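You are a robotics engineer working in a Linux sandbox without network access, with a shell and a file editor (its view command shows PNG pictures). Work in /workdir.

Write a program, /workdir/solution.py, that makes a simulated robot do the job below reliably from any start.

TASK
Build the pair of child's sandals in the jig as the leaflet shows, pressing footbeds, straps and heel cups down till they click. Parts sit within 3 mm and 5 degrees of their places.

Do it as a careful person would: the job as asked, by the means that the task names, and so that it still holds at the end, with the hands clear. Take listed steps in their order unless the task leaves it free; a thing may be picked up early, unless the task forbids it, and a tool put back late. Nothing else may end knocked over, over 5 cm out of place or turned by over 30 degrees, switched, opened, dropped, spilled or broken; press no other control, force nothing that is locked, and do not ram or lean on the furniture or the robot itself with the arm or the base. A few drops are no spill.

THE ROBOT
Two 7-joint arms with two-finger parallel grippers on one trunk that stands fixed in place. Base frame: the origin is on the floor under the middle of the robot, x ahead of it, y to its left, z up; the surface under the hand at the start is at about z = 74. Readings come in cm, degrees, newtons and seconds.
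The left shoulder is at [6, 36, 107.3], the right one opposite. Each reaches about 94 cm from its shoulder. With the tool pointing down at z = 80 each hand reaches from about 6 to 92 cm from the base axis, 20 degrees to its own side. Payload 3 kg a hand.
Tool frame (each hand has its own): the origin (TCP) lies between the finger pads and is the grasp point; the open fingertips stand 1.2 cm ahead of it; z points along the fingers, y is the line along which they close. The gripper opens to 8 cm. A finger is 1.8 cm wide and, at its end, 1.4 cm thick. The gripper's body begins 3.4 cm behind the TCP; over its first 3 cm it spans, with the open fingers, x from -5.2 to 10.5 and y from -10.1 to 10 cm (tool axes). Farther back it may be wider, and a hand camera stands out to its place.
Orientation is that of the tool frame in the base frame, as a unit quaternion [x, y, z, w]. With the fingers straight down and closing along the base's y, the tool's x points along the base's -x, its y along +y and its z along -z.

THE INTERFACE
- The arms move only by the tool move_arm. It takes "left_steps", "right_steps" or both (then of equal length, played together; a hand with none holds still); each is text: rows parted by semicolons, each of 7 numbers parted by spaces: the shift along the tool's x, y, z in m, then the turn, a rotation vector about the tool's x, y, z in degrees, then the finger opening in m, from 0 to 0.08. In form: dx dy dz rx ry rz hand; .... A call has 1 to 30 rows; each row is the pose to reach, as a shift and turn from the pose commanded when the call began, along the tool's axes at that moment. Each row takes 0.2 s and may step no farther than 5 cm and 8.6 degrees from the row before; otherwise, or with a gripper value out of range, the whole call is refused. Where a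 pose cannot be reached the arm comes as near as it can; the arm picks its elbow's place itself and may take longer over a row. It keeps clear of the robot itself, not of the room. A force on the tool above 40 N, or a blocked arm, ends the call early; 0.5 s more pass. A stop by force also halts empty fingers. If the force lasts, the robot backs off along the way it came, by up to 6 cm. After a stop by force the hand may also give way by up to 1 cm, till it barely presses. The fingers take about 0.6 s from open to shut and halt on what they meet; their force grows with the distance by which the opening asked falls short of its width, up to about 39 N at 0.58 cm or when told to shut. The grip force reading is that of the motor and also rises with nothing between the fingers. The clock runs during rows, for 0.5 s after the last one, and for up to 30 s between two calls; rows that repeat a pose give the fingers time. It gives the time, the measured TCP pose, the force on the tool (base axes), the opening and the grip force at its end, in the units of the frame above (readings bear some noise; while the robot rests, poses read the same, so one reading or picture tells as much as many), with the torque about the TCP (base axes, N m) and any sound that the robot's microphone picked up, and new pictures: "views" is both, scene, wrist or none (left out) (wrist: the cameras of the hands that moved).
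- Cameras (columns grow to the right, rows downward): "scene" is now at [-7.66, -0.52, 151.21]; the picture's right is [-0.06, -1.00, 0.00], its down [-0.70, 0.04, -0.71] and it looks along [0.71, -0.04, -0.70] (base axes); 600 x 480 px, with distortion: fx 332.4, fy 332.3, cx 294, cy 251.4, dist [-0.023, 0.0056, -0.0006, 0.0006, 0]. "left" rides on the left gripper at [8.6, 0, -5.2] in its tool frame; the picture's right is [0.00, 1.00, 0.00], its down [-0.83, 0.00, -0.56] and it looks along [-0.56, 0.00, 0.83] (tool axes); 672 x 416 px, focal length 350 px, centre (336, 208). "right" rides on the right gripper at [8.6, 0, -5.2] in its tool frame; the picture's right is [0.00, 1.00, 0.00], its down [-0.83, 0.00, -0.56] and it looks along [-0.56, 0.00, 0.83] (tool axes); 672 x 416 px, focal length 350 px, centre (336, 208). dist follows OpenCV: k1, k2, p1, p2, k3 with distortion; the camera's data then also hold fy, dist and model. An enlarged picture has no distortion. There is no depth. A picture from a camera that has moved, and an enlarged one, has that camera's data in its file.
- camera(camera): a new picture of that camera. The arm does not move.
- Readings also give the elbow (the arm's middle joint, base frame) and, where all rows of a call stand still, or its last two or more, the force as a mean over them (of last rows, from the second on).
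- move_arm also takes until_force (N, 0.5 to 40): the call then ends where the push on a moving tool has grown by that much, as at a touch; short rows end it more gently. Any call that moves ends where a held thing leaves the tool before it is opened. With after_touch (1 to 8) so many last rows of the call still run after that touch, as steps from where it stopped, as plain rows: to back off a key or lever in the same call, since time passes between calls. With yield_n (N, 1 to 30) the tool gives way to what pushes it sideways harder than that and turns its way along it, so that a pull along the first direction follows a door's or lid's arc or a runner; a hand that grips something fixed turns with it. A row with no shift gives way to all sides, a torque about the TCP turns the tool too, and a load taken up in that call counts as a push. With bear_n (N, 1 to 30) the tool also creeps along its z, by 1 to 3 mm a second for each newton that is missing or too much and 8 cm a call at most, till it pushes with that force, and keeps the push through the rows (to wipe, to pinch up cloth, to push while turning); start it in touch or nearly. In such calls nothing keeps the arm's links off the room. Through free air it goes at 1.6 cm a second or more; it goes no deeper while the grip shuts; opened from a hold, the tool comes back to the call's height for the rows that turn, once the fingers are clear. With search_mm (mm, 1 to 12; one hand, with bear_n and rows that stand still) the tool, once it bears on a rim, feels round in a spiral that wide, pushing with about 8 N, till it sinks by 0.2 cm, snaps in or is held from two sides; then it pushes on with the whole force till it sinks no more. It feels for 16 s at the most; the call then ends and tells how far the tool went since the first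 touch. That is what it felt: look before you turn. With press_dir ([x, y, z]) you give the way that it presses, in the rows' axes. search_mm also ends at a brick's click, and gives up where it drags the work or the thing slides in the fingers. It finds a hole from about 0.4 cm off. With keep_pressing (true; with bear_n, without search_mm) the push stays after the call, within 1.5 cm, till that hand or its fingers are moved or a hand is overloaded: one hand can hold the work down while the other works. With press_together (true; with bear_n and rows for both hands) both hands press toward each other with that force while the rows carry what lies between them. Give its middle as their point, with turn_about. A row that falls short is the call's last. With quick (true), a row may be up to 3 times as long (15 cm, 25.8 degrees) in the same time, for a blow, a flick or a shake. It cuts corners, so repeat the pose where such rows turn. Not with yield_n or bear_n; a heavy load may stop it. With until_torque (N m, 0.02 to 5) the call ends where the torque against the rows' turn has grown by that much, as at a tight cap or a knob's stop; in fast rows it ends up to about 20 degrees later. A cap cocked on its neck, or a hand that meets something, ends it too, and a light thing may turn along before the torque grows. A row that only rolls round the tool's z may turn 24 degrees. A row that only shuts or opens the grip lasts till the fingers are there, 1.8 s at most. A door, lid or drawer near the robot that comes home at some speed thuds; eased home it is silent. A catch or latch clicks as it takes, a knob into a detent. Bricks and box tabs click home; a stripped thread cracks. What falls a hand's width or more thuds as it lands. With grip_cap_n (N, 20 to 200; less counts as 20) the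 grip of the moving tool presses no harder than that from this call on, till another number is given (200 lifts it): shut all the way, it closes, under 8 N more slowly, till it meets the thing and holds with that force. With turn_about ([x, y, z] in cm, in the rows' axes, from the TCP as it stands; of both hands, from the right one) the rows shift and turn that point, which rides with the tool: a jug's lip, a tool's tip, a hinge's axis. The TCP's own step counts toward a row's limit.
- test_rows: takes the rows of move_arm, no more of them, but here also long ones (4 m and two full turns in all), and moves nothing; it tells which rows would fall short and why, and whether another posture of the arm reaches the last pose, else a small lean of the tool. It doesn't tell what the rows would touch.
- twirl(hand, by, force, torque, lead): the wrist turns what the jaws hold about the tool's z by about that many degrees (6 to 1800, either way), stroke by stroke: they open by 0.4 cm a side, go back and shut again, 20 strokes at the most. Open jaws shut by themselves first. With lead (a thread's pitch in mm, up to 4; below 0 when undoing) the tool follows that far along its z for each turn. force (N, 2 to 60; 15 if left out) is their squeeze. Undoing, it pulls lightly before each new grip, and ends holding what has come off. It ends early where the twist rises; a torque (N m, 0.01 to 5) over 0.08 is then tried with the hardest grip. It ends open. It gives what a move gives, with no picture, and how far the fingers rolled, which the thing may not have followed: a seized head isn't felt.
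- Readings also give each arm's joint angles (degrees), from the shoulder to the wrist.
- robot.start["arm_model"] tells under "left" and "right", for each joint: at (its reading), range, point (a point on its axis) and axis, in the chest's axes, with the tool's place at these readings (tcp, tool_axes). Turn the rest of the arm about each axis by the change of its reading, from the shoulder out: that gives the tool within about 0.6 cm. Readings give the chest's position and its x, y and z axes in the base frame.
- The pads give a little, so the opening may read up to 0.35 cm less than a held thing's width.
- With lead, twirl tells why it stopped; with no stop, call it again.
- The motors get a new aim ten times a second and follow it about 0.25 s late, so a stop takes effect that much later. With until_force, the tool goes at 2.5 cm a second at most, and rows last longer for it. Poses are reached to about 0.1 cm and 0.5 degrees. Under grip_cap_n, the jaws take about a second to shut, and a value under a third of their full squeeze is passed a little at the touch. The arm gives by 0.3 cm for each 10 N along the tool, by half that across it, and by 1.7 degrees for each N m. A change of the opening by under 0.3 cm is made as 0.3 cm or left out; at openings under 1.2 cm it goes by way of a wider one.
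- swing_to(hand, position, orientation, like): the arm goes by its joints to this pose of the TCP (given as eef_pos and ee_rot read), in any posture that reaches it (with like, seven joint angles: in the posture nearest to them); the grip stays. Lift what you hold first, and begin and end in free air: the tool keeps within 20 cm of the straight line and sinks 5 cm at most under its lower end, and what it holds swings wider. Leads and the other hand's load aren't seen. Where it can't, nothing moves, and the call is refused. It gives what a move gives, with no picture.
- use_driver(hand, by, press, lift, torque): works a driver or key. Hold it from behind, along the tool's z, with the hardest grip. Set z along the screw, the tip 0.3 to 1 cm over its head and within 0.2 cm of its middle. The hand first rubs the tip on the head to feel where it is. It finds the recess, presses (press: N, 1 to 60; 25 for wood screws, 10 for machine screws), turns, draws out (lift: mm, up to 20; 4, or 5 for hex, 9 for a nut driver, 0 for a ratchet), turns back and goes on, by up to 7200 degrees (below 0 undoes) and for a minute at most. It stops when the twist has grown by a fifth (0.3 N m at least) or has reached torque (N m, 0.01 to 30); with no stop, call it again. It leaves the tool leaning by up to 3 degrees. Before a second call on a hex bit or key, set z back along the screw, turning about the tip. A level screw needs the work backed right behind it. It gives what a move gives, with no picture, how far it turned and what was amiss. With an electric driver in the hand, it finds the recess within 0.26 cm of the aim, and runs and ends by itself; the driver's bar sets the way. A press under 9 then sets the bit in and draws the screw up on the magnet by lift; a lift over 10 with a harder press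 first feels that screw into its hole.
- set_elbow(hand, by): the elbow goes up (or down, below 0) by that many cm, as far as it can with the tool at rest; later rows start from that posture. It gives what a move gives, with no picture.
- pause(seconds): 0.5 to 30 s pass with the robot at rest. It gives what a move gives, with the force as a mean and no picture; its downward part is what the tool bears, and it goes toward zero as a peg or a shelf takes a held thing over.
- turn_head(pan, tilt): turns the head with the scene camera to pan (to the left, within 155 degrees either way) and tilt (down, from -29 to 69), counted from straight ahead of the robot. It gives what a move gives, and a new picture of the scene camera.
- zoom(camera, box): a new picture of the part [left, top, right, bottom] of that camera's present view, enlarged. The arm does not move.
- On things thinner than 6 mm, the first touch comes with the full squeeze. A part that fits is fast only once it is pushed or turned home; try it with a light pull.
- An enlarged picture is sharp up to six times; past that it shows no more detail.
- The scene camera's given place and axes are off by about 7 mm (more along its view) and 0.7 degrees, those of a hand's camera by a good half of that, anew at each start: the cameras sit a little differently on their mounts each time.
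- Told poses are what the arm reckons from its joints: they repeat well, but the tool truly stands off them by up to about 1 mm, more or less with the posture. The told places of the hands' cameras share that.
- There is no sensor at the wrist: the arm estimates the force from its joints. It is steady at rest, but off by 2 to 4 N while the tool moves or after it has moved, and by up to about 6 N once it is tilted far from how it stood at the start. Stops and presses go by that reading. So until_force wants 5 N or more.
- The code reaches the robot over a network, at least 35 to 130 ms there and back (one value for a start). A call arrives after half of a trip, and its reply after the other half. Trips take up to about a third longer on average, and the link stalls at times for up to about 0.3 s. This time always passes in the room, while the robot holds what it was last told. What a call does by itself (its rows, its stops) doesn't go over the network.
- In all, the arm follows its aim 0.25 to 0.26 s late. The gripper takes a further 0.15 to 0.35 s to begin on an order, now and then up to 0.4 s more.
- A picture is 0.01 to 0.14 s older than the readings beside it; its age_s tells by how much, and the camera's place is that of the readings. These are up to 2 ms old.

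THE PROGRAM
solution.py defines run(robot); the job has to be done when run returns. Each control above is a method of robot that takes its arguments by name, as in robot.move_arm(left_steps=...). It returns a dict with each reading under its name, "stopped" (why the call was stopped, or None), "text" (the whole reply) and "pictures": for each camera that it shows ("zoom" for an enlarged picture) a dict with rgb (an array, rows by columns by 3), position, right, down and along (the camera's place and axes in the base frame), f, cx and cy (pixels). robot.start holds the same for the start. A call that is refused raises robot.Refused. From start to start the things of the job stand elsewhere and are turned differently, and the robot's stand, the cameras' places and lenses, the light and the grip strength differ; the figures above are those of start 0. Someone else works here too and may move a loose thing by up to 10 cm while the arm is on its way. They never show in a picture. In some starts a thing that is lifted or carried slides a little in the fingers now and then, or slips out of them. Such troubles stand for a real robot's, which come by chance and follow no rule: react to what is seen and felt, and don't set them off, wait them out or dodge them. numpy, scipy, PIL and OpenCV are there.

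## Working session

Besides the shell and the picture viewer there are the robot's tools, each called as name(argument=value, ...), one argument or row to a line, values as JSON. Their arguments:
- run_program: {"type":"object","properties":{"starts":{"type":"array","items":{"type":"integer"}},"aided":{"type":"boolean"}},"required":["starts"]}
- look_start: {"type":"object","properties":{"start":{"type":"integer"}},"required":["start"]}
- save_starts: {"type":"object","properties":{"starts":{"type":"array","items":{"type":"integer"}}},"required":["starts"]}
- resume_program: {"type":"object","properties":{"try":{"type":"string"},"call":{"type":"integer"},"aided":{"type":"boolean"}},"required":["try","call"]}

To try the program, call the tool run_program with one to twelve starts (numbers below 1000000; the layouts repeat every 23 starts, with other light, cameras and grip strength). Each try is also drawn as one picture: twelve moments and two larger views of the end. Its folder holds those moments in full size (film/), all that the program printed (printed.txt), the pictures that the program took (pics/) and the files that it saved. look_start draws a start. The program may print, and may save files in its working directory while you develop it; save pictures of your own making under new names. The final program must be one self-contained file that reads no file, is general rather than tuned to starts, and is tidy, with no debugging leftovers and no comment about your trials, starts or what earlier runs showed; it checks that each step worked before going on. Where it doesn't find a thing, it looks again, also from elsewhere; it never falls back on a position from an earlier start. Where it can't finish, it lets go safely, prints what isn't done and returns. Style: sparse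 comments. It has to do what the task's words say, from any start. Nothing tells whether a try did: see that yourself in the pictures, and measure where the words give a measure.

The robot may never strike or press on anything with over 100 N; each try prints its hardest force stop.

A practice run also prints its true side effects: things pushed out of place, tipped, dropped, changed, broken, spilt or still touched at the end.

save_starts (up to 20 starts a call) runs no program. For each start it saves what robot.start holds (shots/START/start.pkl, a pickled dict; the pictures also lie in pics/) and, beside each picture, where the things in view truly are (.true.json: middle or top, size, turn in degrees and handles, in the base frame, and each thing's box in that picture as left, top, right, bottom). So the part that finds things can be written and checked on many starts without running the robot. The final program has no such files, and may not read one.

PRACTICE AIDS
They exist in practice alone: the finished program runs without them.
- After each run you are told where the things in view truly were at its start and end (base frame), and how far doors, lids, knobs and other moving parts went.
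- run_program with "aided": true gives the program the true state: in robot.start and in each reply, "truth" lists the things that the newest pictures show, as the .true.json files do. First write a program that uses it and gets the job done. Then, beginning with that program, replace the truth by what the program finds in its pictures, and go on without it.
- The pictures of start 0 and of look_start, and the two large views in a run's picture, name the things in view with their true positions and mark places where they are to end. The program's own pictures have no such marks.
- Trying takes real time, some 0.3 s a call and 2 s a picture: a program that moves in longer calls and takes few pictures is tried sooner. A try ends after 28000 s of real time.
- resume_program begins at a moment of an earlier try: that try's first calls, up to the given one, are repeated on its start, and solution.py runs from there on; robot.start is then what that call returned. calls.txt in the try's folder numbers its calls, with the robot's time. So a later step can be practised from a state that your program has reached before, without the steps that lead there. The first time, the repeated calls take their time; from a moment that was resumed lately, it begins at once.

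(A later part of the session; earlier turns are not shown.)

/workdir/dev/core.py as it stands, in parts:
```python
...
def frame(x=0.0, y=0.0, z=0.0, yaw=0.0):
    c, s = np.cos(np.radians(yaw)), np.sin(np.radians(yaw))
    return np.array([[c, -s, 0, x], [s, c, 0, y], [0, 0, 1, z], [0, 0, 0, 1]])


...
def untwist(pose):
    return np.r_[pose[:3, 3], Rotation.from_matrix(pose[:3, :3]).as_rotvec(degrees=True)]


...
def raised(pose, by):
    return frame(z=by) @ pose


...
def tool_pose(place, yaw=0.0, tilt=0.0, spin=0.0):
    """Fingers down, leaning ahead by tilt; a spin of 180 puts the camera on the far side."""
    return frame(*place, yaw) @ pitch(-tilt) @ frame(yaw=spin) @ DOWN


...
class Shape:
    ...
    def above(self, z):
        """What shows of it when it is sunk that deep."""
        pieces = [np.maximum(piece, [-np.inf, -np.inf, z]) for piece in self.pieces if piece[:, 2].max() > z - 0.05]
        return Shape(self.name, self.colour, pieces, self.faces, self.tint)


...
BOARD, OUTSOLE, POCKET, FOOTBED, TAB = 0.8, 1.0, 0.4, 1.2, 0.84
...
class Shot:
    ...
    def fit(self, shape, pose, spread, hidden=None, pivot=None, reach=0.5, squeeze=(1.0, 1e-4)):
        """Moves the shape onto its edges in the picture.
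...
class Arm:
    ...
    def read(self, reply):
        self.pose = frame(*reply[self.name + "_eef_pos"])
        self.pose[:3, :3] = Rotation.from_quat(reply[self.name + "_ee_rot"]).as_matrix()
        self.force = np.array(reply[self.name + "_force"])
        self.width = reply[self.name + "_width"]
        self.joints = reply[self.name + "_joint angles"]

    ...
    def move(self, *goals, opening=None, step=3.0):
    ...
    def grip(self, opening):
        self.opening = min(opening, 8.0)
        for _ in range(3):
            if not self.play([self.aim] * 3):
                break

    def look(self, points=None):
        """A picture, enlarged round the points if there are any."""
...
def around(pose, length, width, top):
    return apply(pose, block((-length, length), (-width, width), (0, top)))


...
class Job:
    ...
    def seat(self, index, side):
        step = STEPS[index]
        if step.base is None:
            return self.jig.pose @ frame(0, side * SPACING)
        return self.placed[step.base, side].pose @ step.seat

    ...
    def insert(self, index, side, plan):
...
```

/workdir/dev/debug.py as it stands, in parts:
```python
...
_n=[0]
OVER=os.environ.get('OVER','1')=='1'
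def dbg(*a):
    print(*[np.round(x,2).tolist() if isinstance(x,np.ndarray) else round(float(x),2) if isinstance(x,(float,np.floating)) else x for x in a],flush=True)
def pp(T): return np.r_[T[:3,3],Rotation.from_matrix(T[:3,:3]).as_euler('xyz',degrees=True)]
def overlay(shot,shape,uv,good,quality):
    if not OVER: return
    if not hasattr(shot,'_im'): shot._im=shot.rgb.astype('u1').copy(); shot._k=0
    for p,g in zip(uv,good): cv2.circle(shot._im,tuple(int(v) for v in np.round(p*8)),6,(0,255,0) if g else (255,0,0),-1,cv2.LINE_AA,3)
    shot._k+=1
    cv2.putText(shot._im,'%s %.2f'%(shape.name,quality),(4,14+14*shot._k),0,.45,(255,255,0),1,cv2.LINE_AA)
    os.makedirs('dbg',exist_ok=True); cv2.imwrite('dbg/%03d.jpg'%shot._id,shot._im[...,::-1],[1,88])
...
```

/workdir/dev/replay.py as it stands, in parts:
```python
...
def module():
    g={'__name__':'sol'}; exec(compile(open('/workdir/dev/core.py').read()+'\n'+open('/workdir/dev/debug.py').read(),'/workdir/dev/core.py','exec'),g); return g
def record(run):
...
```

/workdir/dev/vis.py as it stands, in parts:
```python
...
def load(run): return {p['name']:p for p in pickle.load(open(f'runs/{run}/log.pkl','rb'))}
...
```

run_program(
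  starts=[12],
)

```text
start 12: the program crashed; ended at 717 s after 484 calls; force stops 0; side effects: none; picture: runs/010_start12/film.png
truly, at the start (base frame, cm): white left-foot outsole middle [68.7, 27.0, 74.8], turned -77.0 degrees; blue heel pad middle [78.0, 41.8, 74.8], turned -98.0 degrees; white right-foot outsole middle [66.1, 17.3, 74.8], turned -84.0 degrees; blue heel pad middle [83.7, 38.7, 74.8], turned -111.0 degrees; yellow left-foot footbed middle [67.4, -17.1, 74.6], turned -86.0 degrees; pink toe strap middle [80.7, 27.9, 75.9], turned -90.0 degrees; teal instep strap middle [83.2, -18.3, 76.4], turned -66.0 degrees; purple heel cup middle [74.0, -38.6, 75.7], turned -84.0 degrees; yellow right-foot footbed middle [66.8, -26.5, 74.6], turned -81.0 degrees; pink toe strap middle [78.3, 16.4, 75.9], turned -83.0 degrees; teal instep strap middle [89.8, -29.3, 76.4], turned -50.0 degrees; purple heel cup middle [82.1, -36.6, 75.7], turned -55.0 degrees; door lever middle [33.5, 65.7, 102.1], turned to -0.0 degrees (shut 0.0, open 40.0)
truly, at the end (base frame, cm): white left-foot outsole middle [74.8, 5.5, 75.6], turned -85.0 degrees; blue heel pad middle [69.7, 5.0, 76.2], turned -121.0 degrees; white right-foot outsole middle [75.6, -4.9, 75.6], turned -85.0 degrees; yellow left-foot footbed middle [74.8, 5.5, 76.4], turned -85.0 degrees; pink toe strap middle [78.4, 5.8, 78.1], turned -85.0 degrees; teal instep strap middle [60.1, -18.0, 76.4], turned -86.0 degrees; purple heel cup middle [74.0, -38.6, 75.7], turned -84.0 degrees; yellow right-foot footbed middle [75.6, -4.9, 76.4], turned -86.0 degrees; pink toe strap middle [79.2, -4.6, 78.1], turned 94.0 degrees; teal instep strap middle [58.2, 18.1, 76.4], turned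 -88.0 degrees; purple heel cup middle [82.1, -36.6, 75.7], turned -55.0 degrees; sandal leaflet middle [98.8, 11.4, 87.3], turned -94.0 degrees
truly, parts that move: door lever turns from 0 (shut) to 40 (open) degrees: -0 at the start, -0 to -0 on the way, -0 at the end
instep strap left 0.8 [59.94, -6.02, 73.98, -0.08, -0.06, 1.62] 0.93
  gripped [0.21, 0.04, 0.02, 0.19, 0.18, 0.0] 0.93 2.15 0.0
  grip [-0.02, -0.01, -0.02, 0.29, -0.01, -1.15] 0.75 2.15 0.0
  base left footbed [-0.03, -0.05, -0.07, -0.01, -0.05, 0.05] 1.0
  grip [-0.0, 0.02, 0.02, 0.25, -0.2, -0.76] 0.69 2.15 0.0
  SLID? [-0.01, 0.02, 0.02, 0.26, -0.16, -0.68] 0.69 False
  base left footbed [-0.0, 0.04, -0.08, -0.01, -0.06, -0.03] 1.0
  at [0.01, -0.03, 1.08, -0.16, -0.04, -0.24] [0.3, -2.5, -0.2]
     [462] stopped in row 7 (left hand): force
  in [-0.01, -0.02, 0.84, -0.16, -0.04, -0.24] [-0.3, -2.2, 0.3]
  MISSED
  grip [-0.01, 0.01, -0.01, 0.34, 0.1, -0.49] 0.73 2.15 0.01
  base left footbed [-0.01, -0.03, -0.07, -0.01, -0.06, 0.1] 1.0
  at [0.02, 0.01, 1.05, -0.49, 0.06, -0.19] [0.0, -1.4, 0.8]
     [467] stopped in row 7 (left hand): force
  in [0.01, -0.01, 0.87, -0.49, 0.06, -0.31] [0.2, -0.8, 1.1]
  MISSED
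  grip [-0.0, 0.0, -0.01, 0.16, 0.11, -0.16] 0.69 2.15 0.0
  SLID? [0.01, 0.0, -0.01, 0.2, 0.46, -0.03] 0.67 False
  base left footbed [0.03, -0.0, -0.08, -0.01, -0.06, 0.02] 1.0
  at [0.17, 0.03, 1.09, 0.38, 0.11, 0.41] [0.9, -1.4, -1.2]
     [472] stopped in row 7 (left hand): force
  in [0.19, 0.04, 0.9, 0.38, 0.11, 0.29] [0.2, -1.5, -0.6]
  MISSED
  grip [0.02, -0.01, 0.03, 0.15, -0.13, -0.17] 0.66 2.15 0.0
  SLID? [0.06, -0.02, 0.03, 0.13, 0.3, 0.04] 0.68 False
  base left footbed [-0.03, 0.0, -0.09, -0.01, -0.07, 0.09] 1.0
  at [-0.19, 0.03, 1.04, -0.02, -0.23, 0.03] [-0.1, -0.5, 0.6]
     [477] stopped in row 7 (left hand): force
  in [-0.17, -0.01, 0.85, -0.02, -0.23, 0.03] [0.2, -1.2, -0.3]
  MISSED
TROUBLE the instep strap would not go in 477
     [481] stopped in row 7 (left hand): force
cpu 39 calls 484
Traceback (most recent call last):
  File "solution.py", line 1200, in run
    try: _run(rec)
         ~~~~^^^^^
  File "solution.py", line 1168, in run
    Job(robot).run()
    ~~~~~~~~~~~~~~^^
  File "solution.py", line 1156, in run
    self.advance(index)
    ~~~~~~~~~~~~^^^^^^^
  File "solution.py", line 1135, in advance
    clicked = self.insert(index, side, plan)
  File "solution.py", line 1092, in insert
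    raise Trouble("the %s would not go in" % shape.name)
<run_path>.Trouble: the instep strap would not go in
```

```bash
cd /workdir && grep -v "^   \." runs/010_start12/printed.txt | cut -c1-150 | head -190
```

```text
jig [74.99, 0.44, 75.02, -0.11, 0.06, 4.26] 0.97
leaflet 708.0 [89.64, 12.16, 74.0, 0.0, 0.0, -3.74] [99.26, 11.53, 74.0]
calibrated right 6 [-0.15, -0.04, 0.18, 0.09, -0.03, 0.1, 75.07, 0.3, 74.82, 4.15] 0.56
calibrated left 6 [0.18, 0.29, 0.32, -0.33, 0.32, -0.17, 74.98, 0.25, 74.8, 3.97] 0.72
leaflet 742.0 [89.18, 11.93, 74.01, 0.0, 0.0, -4.03] [98.81, 11.25, 74.01]
PLAN left outsole 1 0.85 True left [-1.0, 1.42, 0.0, 180.0] 7.33 40
pick left outsole left 0.98 [68.64, 26.8, 74.01, -0.06, 0.14, 12.45] 0.94
  gripped [0.05, -0.01, 0.05, 0.04, 0.01, -0.22] 0.92 4.03 -0.01
  grip [-0.06, 0.0, -0.02, 0.18, 0.13, -0.07] 0.82 4.03 0.0
  base jig [-0.02, 0.02, -0.01, 0.06, 0.05, 0.06] 0.9
  grip [0.02, 0.01, 0.02, -0.24, -0.07, -0.03] 0.83 4.03 0.0
  base jig [-0.01, -0.01, -0.03, 0.04, 0.05, -0.07] 0.9
  at [0.03, 0.01, 0.97, 0.02, 0.18, -0.09] [-0.7, -0.2, -0.4]
     [57] stopped in row 12 (left hand): force
  in [0.07, -0.02, -0.02, 0.02, 0.06, -0.09] [-1.4, -0.7, 0.0]
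  base jig [0.03, 0.04, -0.01, 0.04, 0.08, 0.03] 0.97
verify left outsole 1 [0.01, -0.03, 0.03, -0.06, 0.22, -0.35] 0.96
PLAN right outsole -1 1.88 True right [-3.03, 1.49, 5.0, 180.0] 6.99 60
pick right outsole right 0.94 [66.04, 17.34, 74.06, -0.04, 0.03, 6.14] 0.93
  gripped [-0.16, 0.02, 0.07, 0.06, 0.24, 0.45] 0.85 3.8 -0.01
  grip [-0.01, 0.02, -0.03, 0.25, -0.0, 0.14] 0.72 3.8 -0.0
  base jig [-0.04, 0.06, 0.02, -0.0, 0.02, 0.19] 0.89
  grip [0.01, -0.03, -0.0, 0.11, -0.05, 0.18] 0.75 3.8 0.0
  base jig [0.06, -0.06, 0.01, 0.01, 0.01, 0.0] 0.98
  at [0.02, -0.03, 1.02, -0.13, -0.1, 0.18] [1.3, -0.4, 0.4]
     [78] stopped in row 14 (right hand): force
  in [0.07, -0.05, 0.04, -0.25, -0.21, 0.18] [0.6, 0.2, 0.2]
  base jig [0.08, -0.01, 0.02, 0.0, -0.01, -0.04] 0.98
verify right outsole -1 [-0.13, -0.03, 0.07, -0.03, 0.17, 0.44] 0.94
PLAN heel pad 1 0.03 True left [0.0, 1.82, 0.0, 180.0] 3.4 81
pick heel pad left 0.84 [77.95, 41.77, 74.03, -0.02, -0.02, -3.01] 1.0
  gripped [0.03, 0.01, 0.01, 0.04, 0.04, 0.56] 0.96 1.82 0.01
  grip [-0.03, 0.01, -0.03, 0.07, -0.12, -0.05] 0.52 1.82 -0.02
  SLID? [-0.44, 0.01, 0.38, 0.02, -0.45, 0.09] 0.56 False
  base left outsole [0.04, -0.03, 0.03, -0.04, 0.01, 0.03] 0.88
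  grip [0.01, 0.0, 0.01, -0.05, -0.01, 0.03] 0.54 1.82 -0.01
  SLID? [-0.05, 0.0, 0.09, -0.42, -2.13, 0.14] 0.56 False
  base left outsole [0.01, 0.0, 0.02, -0.04, -0.01, 0.01] 0.85
  at [-0.02, -0.02, 0.67, 0.24, 0.06, -0.09] [-1.4, -1.1, -1.4]
     [98] stopped in row 7 (left hand): force
  in [-0.05, -0.06, 0.02, 0.24, 0.06, -0.09] [-0.1, -1.4, 0.0]
  base left outsole [0.0, -0.02, 0.05, -0.05, 0.01, 0.18] 0.89
verify heel pad 1 [-0.02, -0.16, -0.18, -0.43, -0.55, 0.2] 0.62
PLAN heel pad -1 0.5 True left [-0.03, 1.89, 5.0, 180.0] 3.4 101
pick heel pad left 0.94 [83.65, 38.67, 73.98, -0.04, -0.01, 3.45] 1.0
  gripped [0.03, 0.0, -0.0, 0.02, 0.03, 0.06] 0.65 1.78 0.04
  grip [-0.02, 0.02, -0.02, -0.03, -0.05, 0.05] 0.54 1.78 -0.01
  base right outsole [-0.02, 0.01, 0.03, -0.04, 0.02, -0.07] 0.9
  grip [0.01, -0.0, 0.01, 0.02, 0.01, 0.04] 0.56 1.78 0.0
  base right outsole [-0.0, 0.01, 0.03, -0.03, 0.01, 0.07] 0.83
  at [-0.0, 0.01, 0.61, 0.11, -0.14, -0.19] [-0.6, -1.4, -1.8]
     [117] stopped in row 9 (left hand): force
  in [0.04, -0.03, 0.02, 0.11, -0.14, -0.19] [0.4, -1.0, 0.1]
  base right outsole [0.02, -0.03, 0.05, -0.06, 0.01, -0.13] 0.9
verify heel pad -1 [-0.01, 0.06, 0.16, -1.17, -0.36, -0.18] 0.84
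PLAN left footbed 1 1.56 True right [-3.03, 1.52, 5.0, 180.0] 6.99 120
pick left footbed right 0.92 [67.36, -17.16, 74.02, -0.01, 0.1, 3.55] 0.98
  gripped [-0.05, 0.01, 0.05, -0.07, 0.18, 0.2] 0.98 4.75 -0.02
  grip [-0.0, -0.03, -0.03, -0.01, -0.2, 0.11] 0.9 4.75 -0.0
  base left outsole [-0.0, 0.0, 0.03, 0.02, -0.01, 0.1] 0.95
  grip [-0.02, 0.07, -0.03, 0.05, 0.1, -0.07] 0.96 5.68 -0.01
  at [-0.06, 0.04, 1.31, -0.13, -0.08, 0.04] [1.2, -0.1, -0.9]
     [138] stopped in row 14 (right hand): force
  in [0.02, 0.07, 0.18, -0.13, -0.08, 0.04] [0.3, -1.0, 0.6]
     [139] stopped in row 11 (right hand): force
  pressed 18 [0.05, 0.06, 0.18, -0.01, 0.03, -0.07] [0.4, -0.6, 2.0]
     [140] heard: snap | stopped in row 15 (right hand): force
  pressed 28 [0.07, 0.13, 0.08, 0.08, -0.66, -0.06] [-1.2, 0.4, 3.1]
verify left footbed 1 [0.1, 0.1, 0.03, -0.03, -0.04, -0.19] 0.9
PLAN right footbed -1 0.7 True right [-1.0, 1.45, 0.0, 180.0] 7.33 143
pick right footbed right 0.89 [66.77, -26.56, 74.05, -0.03, 0.08, 9.35] 0.95
  gripped [-0.06, -0.02, -0.07, 0.17, 0.14, 0.07] 0.94 4.98 -0.01
  grip [-0.0, -0.01, -0.04, 0.01, 0.04, 0.03] 0.91 4.98 -0.0
  base right outsole [0.05, 0.02, 0.02, 0.02, 0.02, 0.16] 0.93
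  grip [-0.04, -0.0, -0.02, -0.07, 1.62, -0.14] 0.91 5.87 0.0
  at [0.03, 0.0, 1.39, -0.06, 0.19, -0.1] [0.6, -0.1, 0.1]
     [159] stopped in row 13 (right hand): force
  in [0.07, -0.01, 0.14, -0.07, 0.08, -0.1] [-0.3, -0.2, 0.9]
     [160] heard: snap | stopped in row 11 (right hand): force
  pressed 18 [0.06, 0.02, 0.02, 0.03, -0.39, -0.1] [-0.5, 0.3, 1.2]
verify right footbed -1 [0.06, -0.01, 0.03, -0.14, 0.04, -0.17] 0.92
PLAN toe strap 1 1.45 True left [0.03, 2.37, 5.0, -0.0] 6.71 163
pick toe strap left 0.72 [78.17, 16.29, 73.98, 0.06, -0.02, 7.06] 0.94
  gripped [0.03, 0.02, 0.01, -0.03, 0.26, 0.0] 0.98 3.5 0.01
  grip [-0.01, 0.01, 0.01, -0.22, 0.16, -0.07] 0.94 3.5 0.0
  base left footbed [-0.06, 0.04, -0.06, -0.0, -0.01, -0.13] 0.96
  grip [-0.0, -0.03, 0.01, -0.35, -0.14, -0.01] 0.85 3.5 0.01
  base left footbed [-0.02, -0.05, -0.04, -0.01, -0.01, 0.03] 0.99
  at [0.03, 0.03, 1.01, 0.09, -0.21, -0.14] [-1.0, -1.2, 0.4]
     [180] stopped in row 8 (left hand): force
  in [0.04, -0.01, 0.83, 0.09, -0.21, -0.14] [-0.7, -1.0, 0.3]
  MISSED
  grip [-0.0, 0.01, 0.02, -0.36, -0.0, -0.21] 0.83 3.5 0.01
  base left footbed [-0.0, 0.03, -0.07, -0.01, -0.01, -0.01] 0.98
  at [-0.01, -0.01, 1.08, -0.03, -0.08, 0.21] [0.5, -1.1, 0.0]
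     [185] stopped in row 9 (left hand): force
  in [0.02, -0.02, 0.84, -0.03, -0.08, 0.21] [-0.7, -1.1, 0.5]
  MISSED
  grip [-0.01, -0.02, 0.0, -0.01, -0.06, 0.05] 0.84 3.46 0.01
  base left footbed [0.01, -0.02, -0.04, -0.01, -0.01, -0.04] 1.0
  at [0.12, 0.04, 1.02, 0.03, 0.32, -0.27] [-0.8, -0.8, -0.3]
     [190] stopped in row 8 (left hand): force
  in [0.15, 0.01, 0.83, 0.03, 0.32, -0.27] [-0.7, -0.2, 0.4]
  MISSED
  grip [-0.01, -0.01, 0.0, -0.1, 0.1, 0.05] 0.83 3.46 0.02
  base left footbed [0.02, 0.01, -0.05, -0.01, -0.0, -0.05] 0.99
  at [-0.09, 0.0, 1.05, -0.23, -0.03, -0.15] [-2.3, -0.4, 0.0]
     [195] stopped in row 9 (left hand): force
  in [-0.07, 0.02, 0.82, -0.12, -0.15, -0.15] [-1.1, -0.3, -0.1]
  MISSED
TROUBLE the toe strap would not go in 195
     [200] stopped in row 7 (left hand): force
PLAN toe strap 1 1.32 True left [0.03, 2.37, 5.0, -0.0] 6.71 203
pick toe strap left 0.75 [80.6, 27.79, 73.92, -0.04, 0.02, -0.21] 0.91
  gripped [-0.02, 0.01, -0.05, 0.06, -0.19, 0.09] 0.99 3.5 0.02
  grip [-0.0, 0.02, 0.02, 0.2, 0.0, 0.05] 0.94 5.12 0.0
  base left footbed [-0.01, 0.05, -0.09, 0.01, 0.02, 0.06] 1.0
  grip [-0.0, -0.04, 0.02, -0.26, -0.15, 0.03] 0.91 5.15 0.01
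  base left footbed [-0.01, -0.03, -0.09, -0.0, 0.02, -0.0] 1.0
  at [-0.02, -0.0, 1.07, 0.08, 0.18, 0.32] [-1.7, -0.1, -1.4]
     [221] stopped in row 13 (left hand): force
  in [0.03, -0.02, 0.11, 0.08, 0.18, 0.32] [-0.5, -1.1, -0.3]
     [222] heard: snap | stopped in row 11 (left hand): force
  pressed 18 [-0.02, -0.03, -0.01, -0.02, -0.05, -0.26] [-0.8, -1.2, 1.9]
  base left footbed [-0.02, -0.01, -0.05, -0.0, 0.03, -0.05] 1.0
verify toe strap 1 [0.01, -0.01, -0.04, -0.3, 0.49, -0.24] 0.87
PLAN toe strap -1 1.8 True right [-0.05, 2.44, 10.0, 180.0] 6.71 225
pick toe strap right 0.78 [60.03, -12.01, 74.05, -0.02, 0.0, 4.26] 0.9
  gripped [-0.01, -0.01, -0.05, -0.07, 0.2, 0.04] 1.0 3.5 0.01
  grip [0.02, -0.01, 0.05, 0.27, 0.07, 0.11] 0.98 5.05 0.01
  base right footbed [0.03, -0.02, -0.04, -0.02, -0.01, -0.01] 1.0
  grip [-0.02, 0.01, 0.01, 0.05, -0.07, -0.03] 0.99 5.15 0.01
  base right footbed [0.03, 0.03, -0.01, -0.01, -0.02, 0.01] 0.99
  at [0.01, -0.04, 1.02, -0.29, 0.1, 0.1] [0.5, 0.1, -0.8]
     [243] stopped in row 9 (right hand): force
  in [-0.03, 0.01, 0.2, 0.17, 0.08, 0.03] [0.0, -0.8, 1.3]
     [244] stopped in row 12 (right hand): force
  pressed 18 [0.07, 0.01, 0.17, 0.16, -0.15, 0.03] [-0.3, 0.2, 1.9]
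     [245] heard: snap | stopped in row 15 (right hand): force
  pressed 28 [0.08, -0.02, 0.04, -0.18, -0.13, -0.0] [-0.9, -1.0, 3.0]
  base right footbed [0.13, -0.0, -0.01, 0.0, -0.04, -0.08] 0.99
verify toe strap -1 [-0.04, 0.01, 0.03, 0.17, 0.87, 0.13] 0.88
PLAN instep strap -1 1.66 True right [-0.05, 2.49, 10.0, 180.0] 6.21 248
pick instep strap right 0.86 [83.11, -18.35, 74.06, -0.03, 0.18, 23.56] 0.92
  gripped [0.09, 0.01, 0.01, 0.17, 0.04, 0.07] 0.98 2.15 0.01
  grip [-0.02, 0.05, -0.02, 0.01, -0.23, -0.27] 0.81 2.15 0.0
  base right footbed [0.04, 0.06, 0.01, -0.01, -0.04, 0.04] 0.99
  grip [-0.03, 0.02, -0.02, 0.12, -0.3, -0.05] 0.85 2.15 0.0
  base right footbed [-0.01, -0.07, 0.01, -0.01, -0.05, 0.0] 1.0
  at [-0.01, 0.0, 1.05, -0.01, -0.03, 0.07] [-0.5, -0.9, -0.5]
     [264] stopped in row 7 (right hand): force
  in [-0.03, 0.03, 0.96, -0.01, -0.03, 0.07] [0.1, -0.6, 0.0]
  MISSED
  grip [-0.0, -0.04, 0.01, -0.02, -0.09, 0.15] 0.9 2.15 0.0
  base right footbed [-0.01, -0.0, 0.0, -0.01, -0.05, -0.03] 0.99
  at [-0.01, -0.0, 1.04, 0.03, -0.12, -0.05] [-0.1, 0.3, -0.7]
     [269] stopped in row 7 (right hand): force
  in [0.0, -0.0, 0.94, 0.03, -0.12, -0.05] [0.5, -0.1, 0.7]
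  MISSED
  grip [-0.01, -0.01, 0.0, -0.01, -0.11, -0.08] 0.87 2.15 0.0
  base right footbed [0.0, -0.0, -0.0, -0.01, -0.05, 0.04] 1.0
  at [0.15, -0.03, 1.05, 0.03, -0.23, -0.01] [-0.4, -0.2, -0.6]
     [274] stopped in row 7 (right hand): force
  in [0.15, -0.03, 0.94, 0.03, -0.23, -0.01] [-0.4, -0.5, 0.0]
  MISSED
  grip [0.0, -0.01, 0.01, 0.05, -0.06, -0.11] 0.92 2.15 0.0
  base right footbed [-0.01, 0.0, 0.01, -0.01, -0.04, -0.03] 0.98
  at [-0.19, 0.01, 1.06, 0.09, 0.04, 0.14] [0.3, -0.7, 0.1]
     [279] stopped in row 7 (right hand): force
  in [-0.17, 0.0, 0.95, -0.01, 0.05, 0.02] [-0.5, -1.5, 0.6]
  MISSED
TROUBLE the instep strap would not go in 279
     [283] stopped in row 7 (right hand): force
PLAN instep strap 1 17.67 True right [0.1, 3.04, 20.0, 0.0] 6.21 286
pick instep strap right 0.91 [89.72, -29.36, 74.0, 0.03, 0.13, 40.09] 0.91
  gripped [0.01, 0.01, 0.0, -0.21, -0.0, 0.26] 0.98 2.11 0.02
  grip [-0.03, 0.0, -0.03, -0.52, -0.34, -0.24] 0.71 2.11 -0.0
  base left footbed [0.13, 0.01, -0.01, -0.01, -0.05, 0.15] 0.96
  grip [0.01, -0.01, 0.01, -0.11, 0.04, -0.01] 0.64 2.11 -0.0
  SLID? [0.21, -0.0, -0.05, -0.39, -5.07, -0.72] 0.71 False
  base left footbed [-0.01, -0.0, -0.01, 0.0, -0.03, -0.04] 1.0
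  at [0.06, 0.0, 1.01, -0.14, 0.26, 0.0] [-0.6, -0.6, 0.3]
     [302] stopped in row 7 (right hand): force
  in [0.06, 0.02, 0.91, -0.03, 0.15, 0.02] [-0.3, 0.1, 1.3]
  MISSED
  grip [0.0, -0.01, -0.0, 0.03, -0.25, -0.15] 0.66 2.11 0.0
  SLID? [0.16, -0.01, -0.07, -0.23, -4.16, -0.72] 0.73 False
  base left footbed [0.02, 0.02, -0.03, -0.02, -0.01, 0.0] 0.99
  at [0.01, 0.01, 1.06, -0.1, -0.1, 0.04] [-1.0, -0.3, -0.5]
     [307] stopped in row 7 (right hand): force
```

```bash
cd /workdir && grep -v "^   \." runs/010_start12/printed.txt | cut -c1-150 | sed -n '190,400p' | grep -E "PLAN|pick|TROUBLE|gripped|grip \[" | head -50; echo; cat runs/007_start12/printed.txt | cut -c1-200 | head -120
```

```text
  grip [0.01, 0.01, 0.01, 0.04, -0.17, 0.01] 0.63 2.11 -0.0
  grip [0.01, 0.02, 0.02, -0.1, -0.12, -0.01] 0.67 2.11 0.0
TROUBLE the instep strap would not go in 317
PLAN instep strap 1 0.87 True left [0.0, 2.35, 0.0, 180.0] 6.21 325
pick instep strap left 0.85 [57.77, 5.95, 73.98, -0.08, -0.03, 3.31] 0.85
  gripped [0.02, -0.0, -0.02, -0.41, 0.46, -0.15] 0.98 2.15 0.01
  grip [0.01, 0.01, 0.02, -0.06, 0.06, -0.7] 0.79 2.15 0.0
  grip [0.01, 0.01, 0.0, 0.0, 0.16, -0.73] 0.73 2.15 0.01
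  grip [0.0, 0.03, -0.0, 0.08, 0.21, -0.15] 0.68 2.15 0.0
  grip [-0.0, 0.0, -0.0, 0.16, 0.04, -0.26] 0.71 2.15 0.01
  grip [0.0, 0.01, 0.01, 0.08, 0.03, 0.05] 0.69 2.15 0.0
TROUBLE the instep strap would not go in 359
PLAN instep strap 1 0.83 True left [0.0, 2.35, 0.0, -0.0] 6.21 366
pick instep strap left 0.88 [61.98, 21.93, 73.94, -0.01, 0.2, 1.99] 0.88
  gripped [0.2, 0.01, 0.0, 0.27, 0.17, -0.44] 0.87 2.15 0.0
  grip [-0.01, 0.04, -0.0, 0.1, -0.11, -0.85] 0.71 2.15 -0.0
  grip [0.01, 0.01, 0.03, 0.25, -0.19, -0.91] 0.69 2.15 -0.0
  grip [0.0, -0.0, -0.0, 0.16, 0.11, -0.34] 0.74 2.15 -0.0
  grip [-0.0, -0.0, -0.0, 0.19, 0.03, -0.11] 0.68 2.15 -0.0
  grip [-0.0, 0.01, -0.01, 0.21, 0.23, -0.13] 0.65 2.15 -0.0
TROUBLE the instep strap would not go in 398
PLAN instep strap 1 0.86 True left [0.0, 2.35, 0.0, 180.0] 6.21 405
pick instep strap left 0.86 [64.2, 15.94, 73.95, 0.05, 0.18, 1.61] 0.94
  gripped [0.09, 0.04, 0.01, 0.36, 0.16, -0.18] 0.92 2.15 0.01
  grip [-0.01, 0.03, -0.01, 0.25, 0.0, -0.03] 0.69 2.15 0.0
  grip [-0.0, 0.0, 0.0, 0.19, 0.07, -1.1] 0.76 2.15 0.0
  grip [0.0, 0.03, 0.01, 0.28, 0.06, -0.78] 0.66 2.15 0.0
  grip [0.0, -0.03, 0.0, 0.2, 0.04, -0.56] 0.71 2.15 0.0
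  grip [-0.0, 0.02, -0.01, 0.36, 0.17, 0.1] 0.64 2.15 0.0
TROUBLE the instep strap would not go in 436
PLAN instep strap 1 0.83 True left [0.0, 2.35, 0.0, 180.0] 6.21 444
pick instep strap left 0.8 [59.94, -6.02, 73.98, -0.08, -0.06, 1.62] 0.93
  gripped [0.21, 0.04, 0.02, 0.19, 0.18, 0.0] 0.93 2.15 0.0
  grip [-0.02, -0.01, -0.02, 0.29, -0.01, -1.15] 0.75 2.15 0.0
  grip [-0.0, 0.02, 0.02, 0.25, -0.2, -0.76] 0.69 2.15 0.0
  grip [-0.01, 0.01, -0.01, 0.34, 0.1, -0.49] 0.73 2.15 0.01
  grip [-0.0, 0.0, -0.01, 0.16, 0.11, -0.16] 0.69 2.15 0.0
  grip [0.02, -0.01, 0.03, 0.15, -0.13, -0.17] 0.66 2.15 0.0
TROUBLE the instep strap would not go in 477

leaflet 171 -7.92 34.1
jig [74.99, 0.45, 75.03, -0.11, 0.06, 4.23] 0.97 leaflet [89.25, 12.63, 74.0, 0.0, 0.0, -3.77]
  view [74.94, 0.48, 74.99, -0.09, -0.16, 4.21] 0.91
  view [75.01, 0.48, 74.96, 0.12, -0.09, 4.27] 0.93
  view [75.01, 0.47, 75.02, -0.02, -0.03, 4.26] 0.99
  view [74.87, 0.24, 74.97, -0.03, 0.01, 4.28] 0.97
  view [75.09, 0.15, 75.01, -0.04, 0.16, 4.25] 0.99
  view [75.03, 0.17, 75.05, 0.08, 0.09, 4.31] 0.95
calibrated right [-0.14, -0.04, 0.21, 0.09, -0.05, 0.08, 75.07, 0.32, 74.79, 4.16] 0.77
  view [74.36, -0.16, 74.69, -0.13, 0.3, 3.6] 0.97
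  view [74.54, -0.1, 74.68, -0.16, 0.38, 3.61] 0.94
  view [74.5, -0.03, 74.79, -0.1, 0.42, 3.65] 0.98
  view [74.63, 0.75, 74.78, 0.38, 0.21, 3.72] 0.98
  view [75.45, 0.56, 74.98, 0.26, -0.29, 3.72] 0.96
  view [75.49, 0.57, 75.13, 0.3, -0.14, 3.79] 0.98
calibrated left [0.16, 0.32, 0.28, -0.33, 0.34, -0.2, 74.98, 0.24, 74.84, 4.01] 0.82
   left outsole [68.47, 26.82, 74.82] 12.48 1.0
   right outsole [65.8, 17.29, 74.8] 5.86 1.0
   heel pad [77.88, 41.59, 74.94] -3.7 0.72
   heel pad [83.7, 38.5, 74.86] 1.36 0.69
   left footbed [67.31, -17.17, 74.69] 3.66 0.96
   right footbed [66.63, -26.61, 74.82] 9.37 0.9
   toe strap [80.5, 27.63, 75.94] -3.9 0.75
   toe strap [77.98, 16.22, 75.98] 9.99 0.65
   instep strap [83.06, -18.4, 76.44] 25.45 0.79
   instep strap [89.79, -29.4, 76.36] 41.13 0.77
   heel cup [73.84, -38.59, 75.89] 6.71 0.84
   heel cup [81.86, -36.66, 75.91] 35.25 0.84
PLAN right outsole 0.84 [-1.0, -0.09, 1.42, 180.0, 0.0, 180.0] 5.93
pick right outsole left [65.97, 17.27, 74.15, -0.04, 0.27, 5.92] 0.99 [65.98, 17.25, 74.09, -0.1, 0.11, 5.95] 0.95
   ask 6.33 width 6.3 force 0.1 [-1.0, -0.9, -0.5] 43
   ask 5.93 width 5.91 force 0.9 [-0.9, -1.0, -0.1] 45
     [46] stopped in row 3 (left hand): the held thing left the tool; the commanded pose is now the measured one
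   ask 5.63 width 4.92 force 7.9 [-0.5, -0.9, -0.3] 46
     [47] stopped in row 4 (left hand): the held thing left the tool; the commanded pose is now the measured one
   ask 5.33 width 5.35 force 2.5 [-1.0, -1.2, 0.3] 47
     [49] stopped in row 3 (left hand): the held thing left the tool; the commanded pose is now the measured one
   ask 5.03 width 4.98 force 6.8 [-0.9, -1.2, -0.3] 49
   ask 4.63 width 4.79 force 8.2 [-0.9, -1.1, -0.5] 50
   ask 4.13 width 4.39 force 15.5 [-0.9, -1.1, -0.3] 51
   ask 0 width 4.06 force 30.6 [-0.1, -1.2, -0.3] 52
x
[7.3, 31.0, 10.9, 111.4, -9.5, 38.8, 29.9] clock: 89.3
left_eef_pos: [65.02, 17.0, 84.48]
left_ee_rot: [-0.05, 0.999, 0.003, -0.001]
left_force: [-0.2, -0.7, -2.4]
left_moment: [0.23, 0.03, 0.1
[-0.02, -0.06, -0.02, -0.3, 0.08, 0.19]
PLAN heel pad 0.05 [0.0, 0.0, 1.82, 180.0, 0.0, -0.0] 2.0
pick heel pad left [78.06, 41.56, 73.73, 0.03, -0.06, -0.21] 0.85 [77.95, 41.74, 74.1, 0.02, -0.04, -1.21] 0.99
   ask 2.4 width 2.44 force 0.0 [0.2, -0.8, -0.9] 63
   ask 2.0 width 2.05 force 0.0 [0.3, -0.8, -1.0] 65
   ask 1.7 width 1.85 force 10.7 [0.2, -0.8, -0.9] 66
   ask 1.4 width 1.78 force 20.9 [-0.8, -1.0, -0.9] 67
   ask 1.1 width 1.75 force 35.1 [-0.7, -1.2, -0.9] 69
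   ask 0.7 width 1.75 force 34.5 [-0.8, -1.1, -0.9] 70
   ask 0.2 width 1.75 force 35.1 [-0.6, -1.0, -1.0] 71
   ask 0 width 1.75 force 35.1 [-0.7, -1.0, -0.9] 72
x
[-6.7, 45.8, 2.8, 83.3, -2.9, 51.0, -54.1] clock: 113.7
left_eef_pos: [78.01, 41.72, 84.95]
left_ee_rot: [0.432, 0.902, 0.002, -0.001]
left_force: [-0.3, -0.1, -1.0]
left_moment: [0.04, -0.12, 
[-0.05, 0.03, -0.08, -0.13, 0.17, 0.03]
PLAN right footbed 0.59 [-1.0, -0.09, 1.45, 180.0, 0.0, 180.0] 5.93
the right footbed is not where it was
[-8.6, 18.7, 18.2, 114.3, -7.4, 48.1, 4.2] clock: 122.0
left_eef_pos: [60.03, 38.96, 96.09]
left_ee_rot: [0.002, 1.0, 0.002, 0.0]
left_force: [-0.4, -0.4, 0.0]
left_moment: [0.1, 0.15, 0.09]
le
[0.04, 0.03, -0.04, -0.28, -0.01, -0.1]
PLAN toe strap 0.83 [0.0, 0.0, 2.3, 180.0, 0.0, -0.0] 5.3
pick toe strap left [78.09, 16.25, 74.26, -0.03, -0.24, 7.19] 0.66 [78.19, 16.28, 74.05, -0.03, -0.21, 7.12] 0.93
   ask 5.71 width 5.71 force 0.0 [1.1, -1.7, 0.7] 89
   ask 5.3 width 5.31 force 0.1 [1.3, -1.5, 0.5] 91
     [92] stopped in row 4 (left hand): the held thing left the tool; the commanded pose is now the measured one
   ask 5.0 width 4.95 force 1.5 [1.0, -1.5, 0.8] 92
     [93] stopped in row 3 (left hand): the held thing left the tool; the commanded pose is now the measured one
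   ask 4.71 width 4.03 force 10.7 [1.1, -1.7, 0.6] 93
     [95] stopped in row 4 (left hand): the held thing left the tool; the commanded pose is now the measured one
   ask 4.4 width 3.86 force 15.6 [1.2, -1.4, 0.6] 95
     [96] stopped in row 3 (left hand): the held thing left the tool; the commanded pose is now the measured one
   ask 4.0 width 3.66 force 22.7 [1.1, -1.6, 0.6] 96
   ask 3.5 width 3.8 force 16.6 [1.1, -1.8, 0.6] 97
   ask 0 width 3.5 force 33.0 [1.2, -1.6, 0.6] 98
x
[15.3, 50.9, 0.0, 73.3, -0.1, 56.0, 22.4] clock: 148.1
left_eef_pos: [78.22, 16.29, 85.38]
left_ee_rot: [-0.062, 0.998, 0.002, -0.001]
left_force: [-0.7, -0.4, -0.7]
left_moment: [-0.01, -0.16
[-0.03, 0.0, -0.04, -0.2, 0.09, 0.01]
PLAN instep strap 1.47 [-0.05, 0.0, 2.44, 180.0, 10.0, 180.0] 4.81
pick instep strap right [83.08, -18.38, 74.08, 0.03, -0.01, 23.59] 0.87 [83.14, -18.34, 74.01, -0.04, 0.17, 23.6] 0.94
   ask 5.21 width 5.21 force 0.1 [0.6, -0.9, -0.3] 110
   ask 4.81 width 4.82 force 0.5 [0.6, -0.9, -0.2] 112
   ask 4.51 width 4.59 force 0.4 [0.9, -1.0, -0.6] 113
   ask 4.21 width 4.16 force 0.0 [0.9, -1.0, -0.8] 114
   ask 3.91 width 3.8 force 0.4 [0.8, -1.0, -0.7] 116
   ask 3.51 width 3.33 force 2.2 [0.8, -1.0, -0.6] 117
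   ask 3.01 width 2.84 force 3.1 [0.8, -1.1, -0.7] 118
   ask 0 width 2.15 force 33.1 [0.8, -1.0, -0.7] 119
x
[2.9, 55.3, 14.3, 69.6, -13.0, 46.9, -5.3] clock: 178.3
left_eef_pos: [60.06, 38.97, 96.21]
left_ee_rot: [-0.001, 1.0, 0.002, 0.0]
left_force: [-1.1, -1.6, -0.8]
left_moment: [0.21, -0.02, 0.06
[0.0, 0.05, -0.02, 0.05, 0.14, -0.04]
PLAN heel cup 0.52 [0.0, 0.0, 2.5, 180.0, 0.0, 180.0] 4.5
pick heel cup right [74.66, -38.51, 74.26, -0.06, 0.51, 5.97] 0.75 [74.76, -38.48, 74.06, -0.09, 0.5, 6.18] 1.0
   ask 4.91 width 4.95 force 0.1 [1.8, -0.2, 0.5] 130
   ask 4.5 width 4.49 force 0.1 [1.8, -0.3, 0.5] 132
     [133] stopped in row 3 (right hand): the held thing left the tool; the commanded pose is now the measured one
   ask 4.21 width 4.16 force 2.9 [2.3, -0.1, 1.2] 133
     [134] stopped in row 3 (right hand): the held thing left the tool; the commanded pose is now the measured one
   ask 3.9 width 3.37 force 15.0 [1.9, -0.5, 0.4] 134
```

```bash
cd /workdir && tail -50 runs/007_start12/solution.py | cut -c1-220
```

```text
    cv2.putText(shot._im,'%s %.2f'%(shape.name,quality),(4,14+14*shot._k),0,.45,(255,255,0),1,cv2.LINE_AA)
    os.makedirs('dbg',exist_ok=True); cv2.imwrite('dbg/%03d.jpg'%shot._id,shot._im[...,::-1],[1,88])
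_init=Shot.__init__
def _i(s,*a,**k): _init(s,*a,**k); s._id=_n[0]
Shot.__init__=_i
class Rec:
    def __init__(s,r): s._r=r; s.start=r.start; s.Refused=r.Refused; s.log=[('start',{},s._slim(r.start))]
    def _slim(s,r):
        r=dict(r); r['pictures']={k:{**p,'rgb':cv2.imencode('.png',p['rgb'])[1]} for k,p in r.get('pictures',{}).items()}; return r
    def __getattr__(s,name):
        def call(**k):
            r=getattr(s._r,name)(**k); _n[0]+=1; s.log.append((name,k,s._slim(r)))
            extra=[l for l in r['text'].split('\n') if name=='move_arm' and not l.startswith(('left','right','chest','head','clock'))]
            if extra: print('     [%d]'%_n[0],' | '.join(extra)[:200])
            return r
        return call
_run=run
def run(robot):
    rec=Rec(robot); t=time.process_time()
    try: _run(rec)
    finally:
        if OVER and not os.environ.get('REPLAY'): pickle.dump(rec.log,open('rec.pkl','wb'))
        print('cpu %.0f calls %d'%(time.process_time()-t,_n[0]))

def xrun(self):
    self.find_jig()
    for arm in self.arms[::-1]: self.calibrate(arm)
    self.floor = self.jig.pose[2, 3] - BOARD
    self.survey(range(6))
    for index in range(6):
        step=STEPS[index]
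        thing=min(self.lying(index),key=lambda t:t.middle[0]); arm=self.arms[int(thing.middle[1]<0)]
        plan=self.plan(step,thing.shape,thing.pose,thing.pose,self.relief(thing),[arm])
        dbg('PLAN',thing.shape.name,plan.cost,pp(plan.grip),plan.width)
        og=Arm.grip
        def grip(a,o):
            if o: return og(a,o)
            for d in (-0.4,0,0.3,0.6,0.9,1.3,1.8,9):
                a.opening=max(0,plan.width-d); r=a.robot.move_arm(**{a.name+'_steps':';'.join(['0 0 0 0 0 0 %.4f'%(a.opening/100)]*4)}); a.read(r)
                dbg('   ask',a.opening,'width',a.width,'force',r[a.name+'_finger_force'],a.force, _n[0])
                if d in (-0.4,0.6,9): a.look()
            og(a,plan.opening); raise Trouble('x')
        Arm.grip=grip
        try: self.pick(index,thing,plan)
        except Trouble as e: dbg(e)
        Arm.grip=og
        arm.move(raised(arm.aim,9))
        r=arm.robot.set_elbow(hand=arm.name,by=10); dbg(r[arm.name+'_joint angles'],r['text'][:150]); arm.read(r)
        dbg(untwist(inv(arm.aim)@arm.pose))
Job.run=xrun
```

```bash
cd /workdir && cat > /tmp/tr.py <<'E'
import sys; sys.path.insert(0,'/workdir/dev')
import pickle,numpy as np
from scipy.spatial.transform import Rotation as R
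log=pickle.load(open(f'/workdir/runs/{sys.argv[1]}/rec.pkl','rb'))
a,b=int(sys.argv[2]),int(sys.argv[3])
last={}
for i,(n,k,r) in enumerate(log):
    if not a<=i<=b or n!='move_arm': continue
    for h in('left','right'):
        if h+'_steps' in k:
            M=R.from_quat(r[h+'_ee_rot']).as_matrix(); yaw=np.degrees(np.arctan2(-M[0,1],M[1,1]))
            w=r[h+'_width']; 
            if len(sys.argv)>4 or abs(w-last.get(h,0))>0.3 or r['stopped']: print(i,h,r[h+'_eef_pos'],'yaw %.0f'%yaw,'w',w,'f',r[h+'_finger_force'],'stop' if r['stopped'] else '')
            last[h]=w
E
python3 /tmp/tr.py 010_start12 163 484 | awk '!/stop/ || NR%3==0' | head -120
```

```text
164 right [60.11, -38.99, 96.21] yaw 0 w 6.53 f 0.0 
165 left [77.99, 16.24, 86.29] yaw 4 w 7.99 f 0.0 
167 left [78.07, 16.27, 80.1] yaw 7 w 6.67 f 0.0 
171 left [78.15, 16.34, 76.38] yaw 7 w 3.5 f 34.8 
185 left [78.28, 5.74, 79.44] yaw 4 w 3.5 f 35.2 stop
200 left [60.07, -12.1, 76.49] yaw -176 w 3.5 f 35.1 stop
201 left [60.07, -12.1, 76.49] yaw -176 w 5.87 f 0.0 
205 left [78.82, 24.42, 86.25] yaw -15 w 7.99 f 0.0 
208 left [80.48, 27.73, 79.95] yaw -0 w 6.7 f 0.1 
212 left [80.57, 27.73, 76.3] yaw -0 w 3.5 f 33.7 
215 left [78.28, 5.7, 81.34] yaw 4 w 5.12 f 35.3 
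221 left [78.27, 5.76, 78.63] yaw 4 w 5.15 f 34.5 stop
223 left [78.21, 5.75, 78.51] yaw 4 w 5.94 f 0.0 
228 right [60.03, -12.03, 86.4] yaw 4 w 7.99 f 0.1 
230 right [59.92, -12.11, 80.18] yaw 4 w 6.7 f 0.0 
234 right [59.97, -12.07, 76.43] yaw 4 w 3.5 f 34.3 
237 right [78.9, -4.66, 81.42] yaw 5 w 5.05 f 34.8 
245 right [79.06, -4.63, 78.66] yaw 5 w 5.15 f 35.0 stop
246 right [79.06, -4.63, 78.66] yaw 5 w 5.94 f 0.1 
249 right [83.23, -18.44, 86.45] yaw 22 w 7.95 f 0.0 
251 right [82.96, -18.39, 81.25] yaw 23 w 6.24 f 0.0 
255 right [83.05, -18.36, 76.58] yaw 24 w 2.15 f 35.1 
269 right [74.99, -4.98, 79.58] yaw 4 w 2.15 f 35.1 stop
283 right [59.98, -18.02, 76.59] yaw 4 w 2.15 f 35.7 stop
284 right [59.98, -18.01, 76.6] yaw 4 w 5.45 f 0.1 
287 right [89.51, -29.5, 87.01] yaw 41 w 7.95 f 0.2 
289 right [89.57, -29.54, 81.79] yaw 40 w 6.24 f 0.1 
293 right [89.68, -29.49, 77.08] yaw 40 w 2.11 f 35.0 
307 right [74.14, 5.56, 80.1] yaw 3 w 2.11 f 34.7 stop
322 right [58.09, 6.01, 77.11] yaw -176 w 2.11 f 35.0 stop
323 right [58.09, 6.01, 77.12] yaw -176 w 5.41 f 0.1 
327 left [58.2, 8.85, 87.17] yaw -161 w 7.95 f 0.0 
330 left [57.78, 5.94, 81.06] yaw -176 w 6.24 f 0.1 
334 left [57.78, 5.91, 76.35] yaw -177 w 2.15 f 35.0 
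349 left [74.2, 5.45, 79.28] yaw 2 w 2.15 f 35.2 stop
363 left [62.01, 21.95, 76.33] yaw 2 w 2.15 f 34.7 stop
364 left [62.01, 21.94, 76.33] yaw 2 w 5.45 f 0.0 
368 left [62.06, 22.05, 86.38] yaw 4 w 7.95 f 0.1 
370 left [61.93, 21.95, 81.14] yaw 2 w 6.27 f 0.0 
374 left [61.98, 21.94, 76.44] yaw 2 w 2.15 f 35.0 
388 left [74.33, 5.4, 79.47] yaw 1 w 2.15 f 34.7 stop
402 left [64.2, 15.88, 76.47] yaw 1 w 2.15 f 34.8 stop
403 left [64.21, 15.88, 76.47] yaw 2 w 5.45 f 0.1 
406 left [64.09, 16.0, 86.42] yaw 4 w 7.95 f 0.1 
408 left [64.12, 15.9, 81.14] yaw 1 w 6.24 f 0.1 
412 left [64.24, 15.9, 76.38] yaw 1 w 2.15 f 33.5 
426 left [74.26, 5.32, 79.39] yaw 2 w 2.15 f 33.5 stop
441 left [59.97, -5.96, 76.46] yaw -178 w 2.15 f 34.4 stop
442 left [59.97, -5.96, 76.46] yaw -178 w 5.45 f 0.1 
446 left [60.02, -6.07, 86.38] yaw -176 w 7.95 f 0.0 
448 left [59.94, -6.09, 81.11] yaw -178 w 6.27 f 0.0 
452 left [59.95, -6.0, 76.45] yaw -179 w 2.15 f 35.1 
467 left [74.32, 5.37, 79.39] yaw 2 w 2.15 f 34.7 stop
481 left [58.2, 17.98, 76.39] yaw 2 w 2.15 f 35.0 stop
482 left [58.21, 17.98, 76.39] yaw 2 w 5.45 f 0.0 
```

```bash
cd /workdir
cat > dev/build.py <<'E'
import sys,re
src=open('/workdir/dev/core.py').read()
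if 'final' in sys.argv:
    src=''.join(l for l in src.splitlines(True) if not l.rstrip().endswith('#DBG'))
else:
    src+='\n'+open('/workdir/dev/debug.py').read()
    for a in sys.argv[1:]:
        if a.startswith('resume:'): src+='\nRUN,NCALL=%r,%s\n'%tuple(a.split(':')[1:])+open('/workdir/dev/resume.py').read()
        else: src+='\n'+open(a).read()
compile(src,'solution.py','exec')
open('/workdir/solution.py','w').write(src)
E
cat > dev/resume.py <<'E'
class Resumed:
    def __init__(s,robot):
        s.r=robot; s.Refused=robot.Refused; s.i=0
        s.log=pickle.load(open('/workdir/runs/%s/rec.pkl'%RUN,'rb'))[:NCALL+1]
        for _,_,r in s.log:
            for p in r['pictures'].values(): p['rgb']=cv2.imdecode(p['rgb'],1)
        s.start=s.log[0][2]
    def __getattr__(s,name):
        def call(**k):
            global QUIET
            s.i+=1; QUIET=s.i<NCALL-6
            if s.i>NCALL: return getattr(s.r,name)(**k)
            assert s.log[s.i][0]==name,('diverged',s.i,name,s.log[s.i][0])
            return s.log[s.i][2]
        return call
_run2=run
def run(robot): _run2(Resumed(robot))
E
python3 - <<'E'
s=open('/workdir/dev/debug.py').read()
s=s.replace("def dbg(*a):\n","QUIET=False\ndef dbg(*a):\n    if QUIET: return\n").replace("    if not OVER: return\n","    if not OVER or QUIET: return\n").replace("if extra: print","if extra and not QUIET: print")
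open('/workdir/dev/debug.py','w').write(s)
E
sed -n 172,182p runs/010_start12/calls.txt | cut -c1-150; python3 /tmp/tr.py 010_start12 172 182 all
```

```text
172 267.5 s zoom
173 269.0 s move_arm
174 271.2 s move_arm
175 271.3 s zoom
176 272.6 s move_arm
177 272.6 s zoom
178 273.7 s move_arm
179 274.7 s move_arm
180 276.9 s move_arm
181 278.1 s move_arm
182 278.2 s zoom
173 left [78.14, 16.34, 78.9] yaw 7 w 3.5 f 34.9 
174 left [78.3, 5.71, 81.44] yaw 4 w 3.5 f 35.0 
176 left [78.26, 5.83, 80.27] yaw 3 w 3.5 f 35.0 
178 left [78.28, 5.76, 79.91] yaw 3 w 3.5 f 34.6 
179 left [78.29, 5.76, 79.59] yaw 3 w 3.5 f 35.1 
180 left [78.31, 5.72, 79.41] yaw 3 w 3.5 f 35.2 stop
181 left [78.24, 5.77, 80.12] yaw 3 w 3.5 f 34.6 
```

```bash
cd /workdir && cat > dev/x_drop.py <<'E'
_feel=Arm.feel
class Done(BaseException): pass
def feel(arm,goal,force,step=0.25):
    if _n[0]<NCALL: return _feel(arm,goal,force,step)
    job=JOB[0]; seat=job.seat(3,1); shape=arm.held.shape
    def see(word):
        shot=arm.look(around(seat,4,4,4))
        for z in (0.1,0.8):
            f=shot.fit(shape.above(TAB-z),raised(seat,z),(0.15,0.15,0.3,2,2,2),shot.fingers,reach=0.4)
            dbg(word,untwist(inv(seat)@f.pose),f.quality)
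    arm.move(raised(arm.aim,-0.1))
    see('before')
    arm.grip(arm.held.width+0.6); arm.held=None
    see('open')
    arm.move(raised(arm.aim,5)); see('up')
    tool=seat@tool_pose((0,0,3.75),0,0,0)@frame(z=-1.2)
    arm.move(raised(tool,1.2),opening=0); arm.grip(0)
    for f in (8,18,28,36):
        if arm.clicks==4+0 and False: break
        _feel(arm,raised(tool,-2),f,0.12); dbg(f,untwist(inv(tool)@arm.pose),arm.force,arm.clicks)
    arm.move(raised(arm.pose,5)); arm.grip(8); see('end')
    raise SystemExit
Arm.feel=feel
JOB=[];_ji=Job.__init__
def ji(s,r): _ji(s,r); JOB.append(s)
Job.__init__=ji
_run3=run
def run(robot):
    try: _run3(robot)
    except SystemExit: pass
E
python3 dev/build.py resume:010_start12:179 dev/x_drop.py
```

```text
(no output)
```

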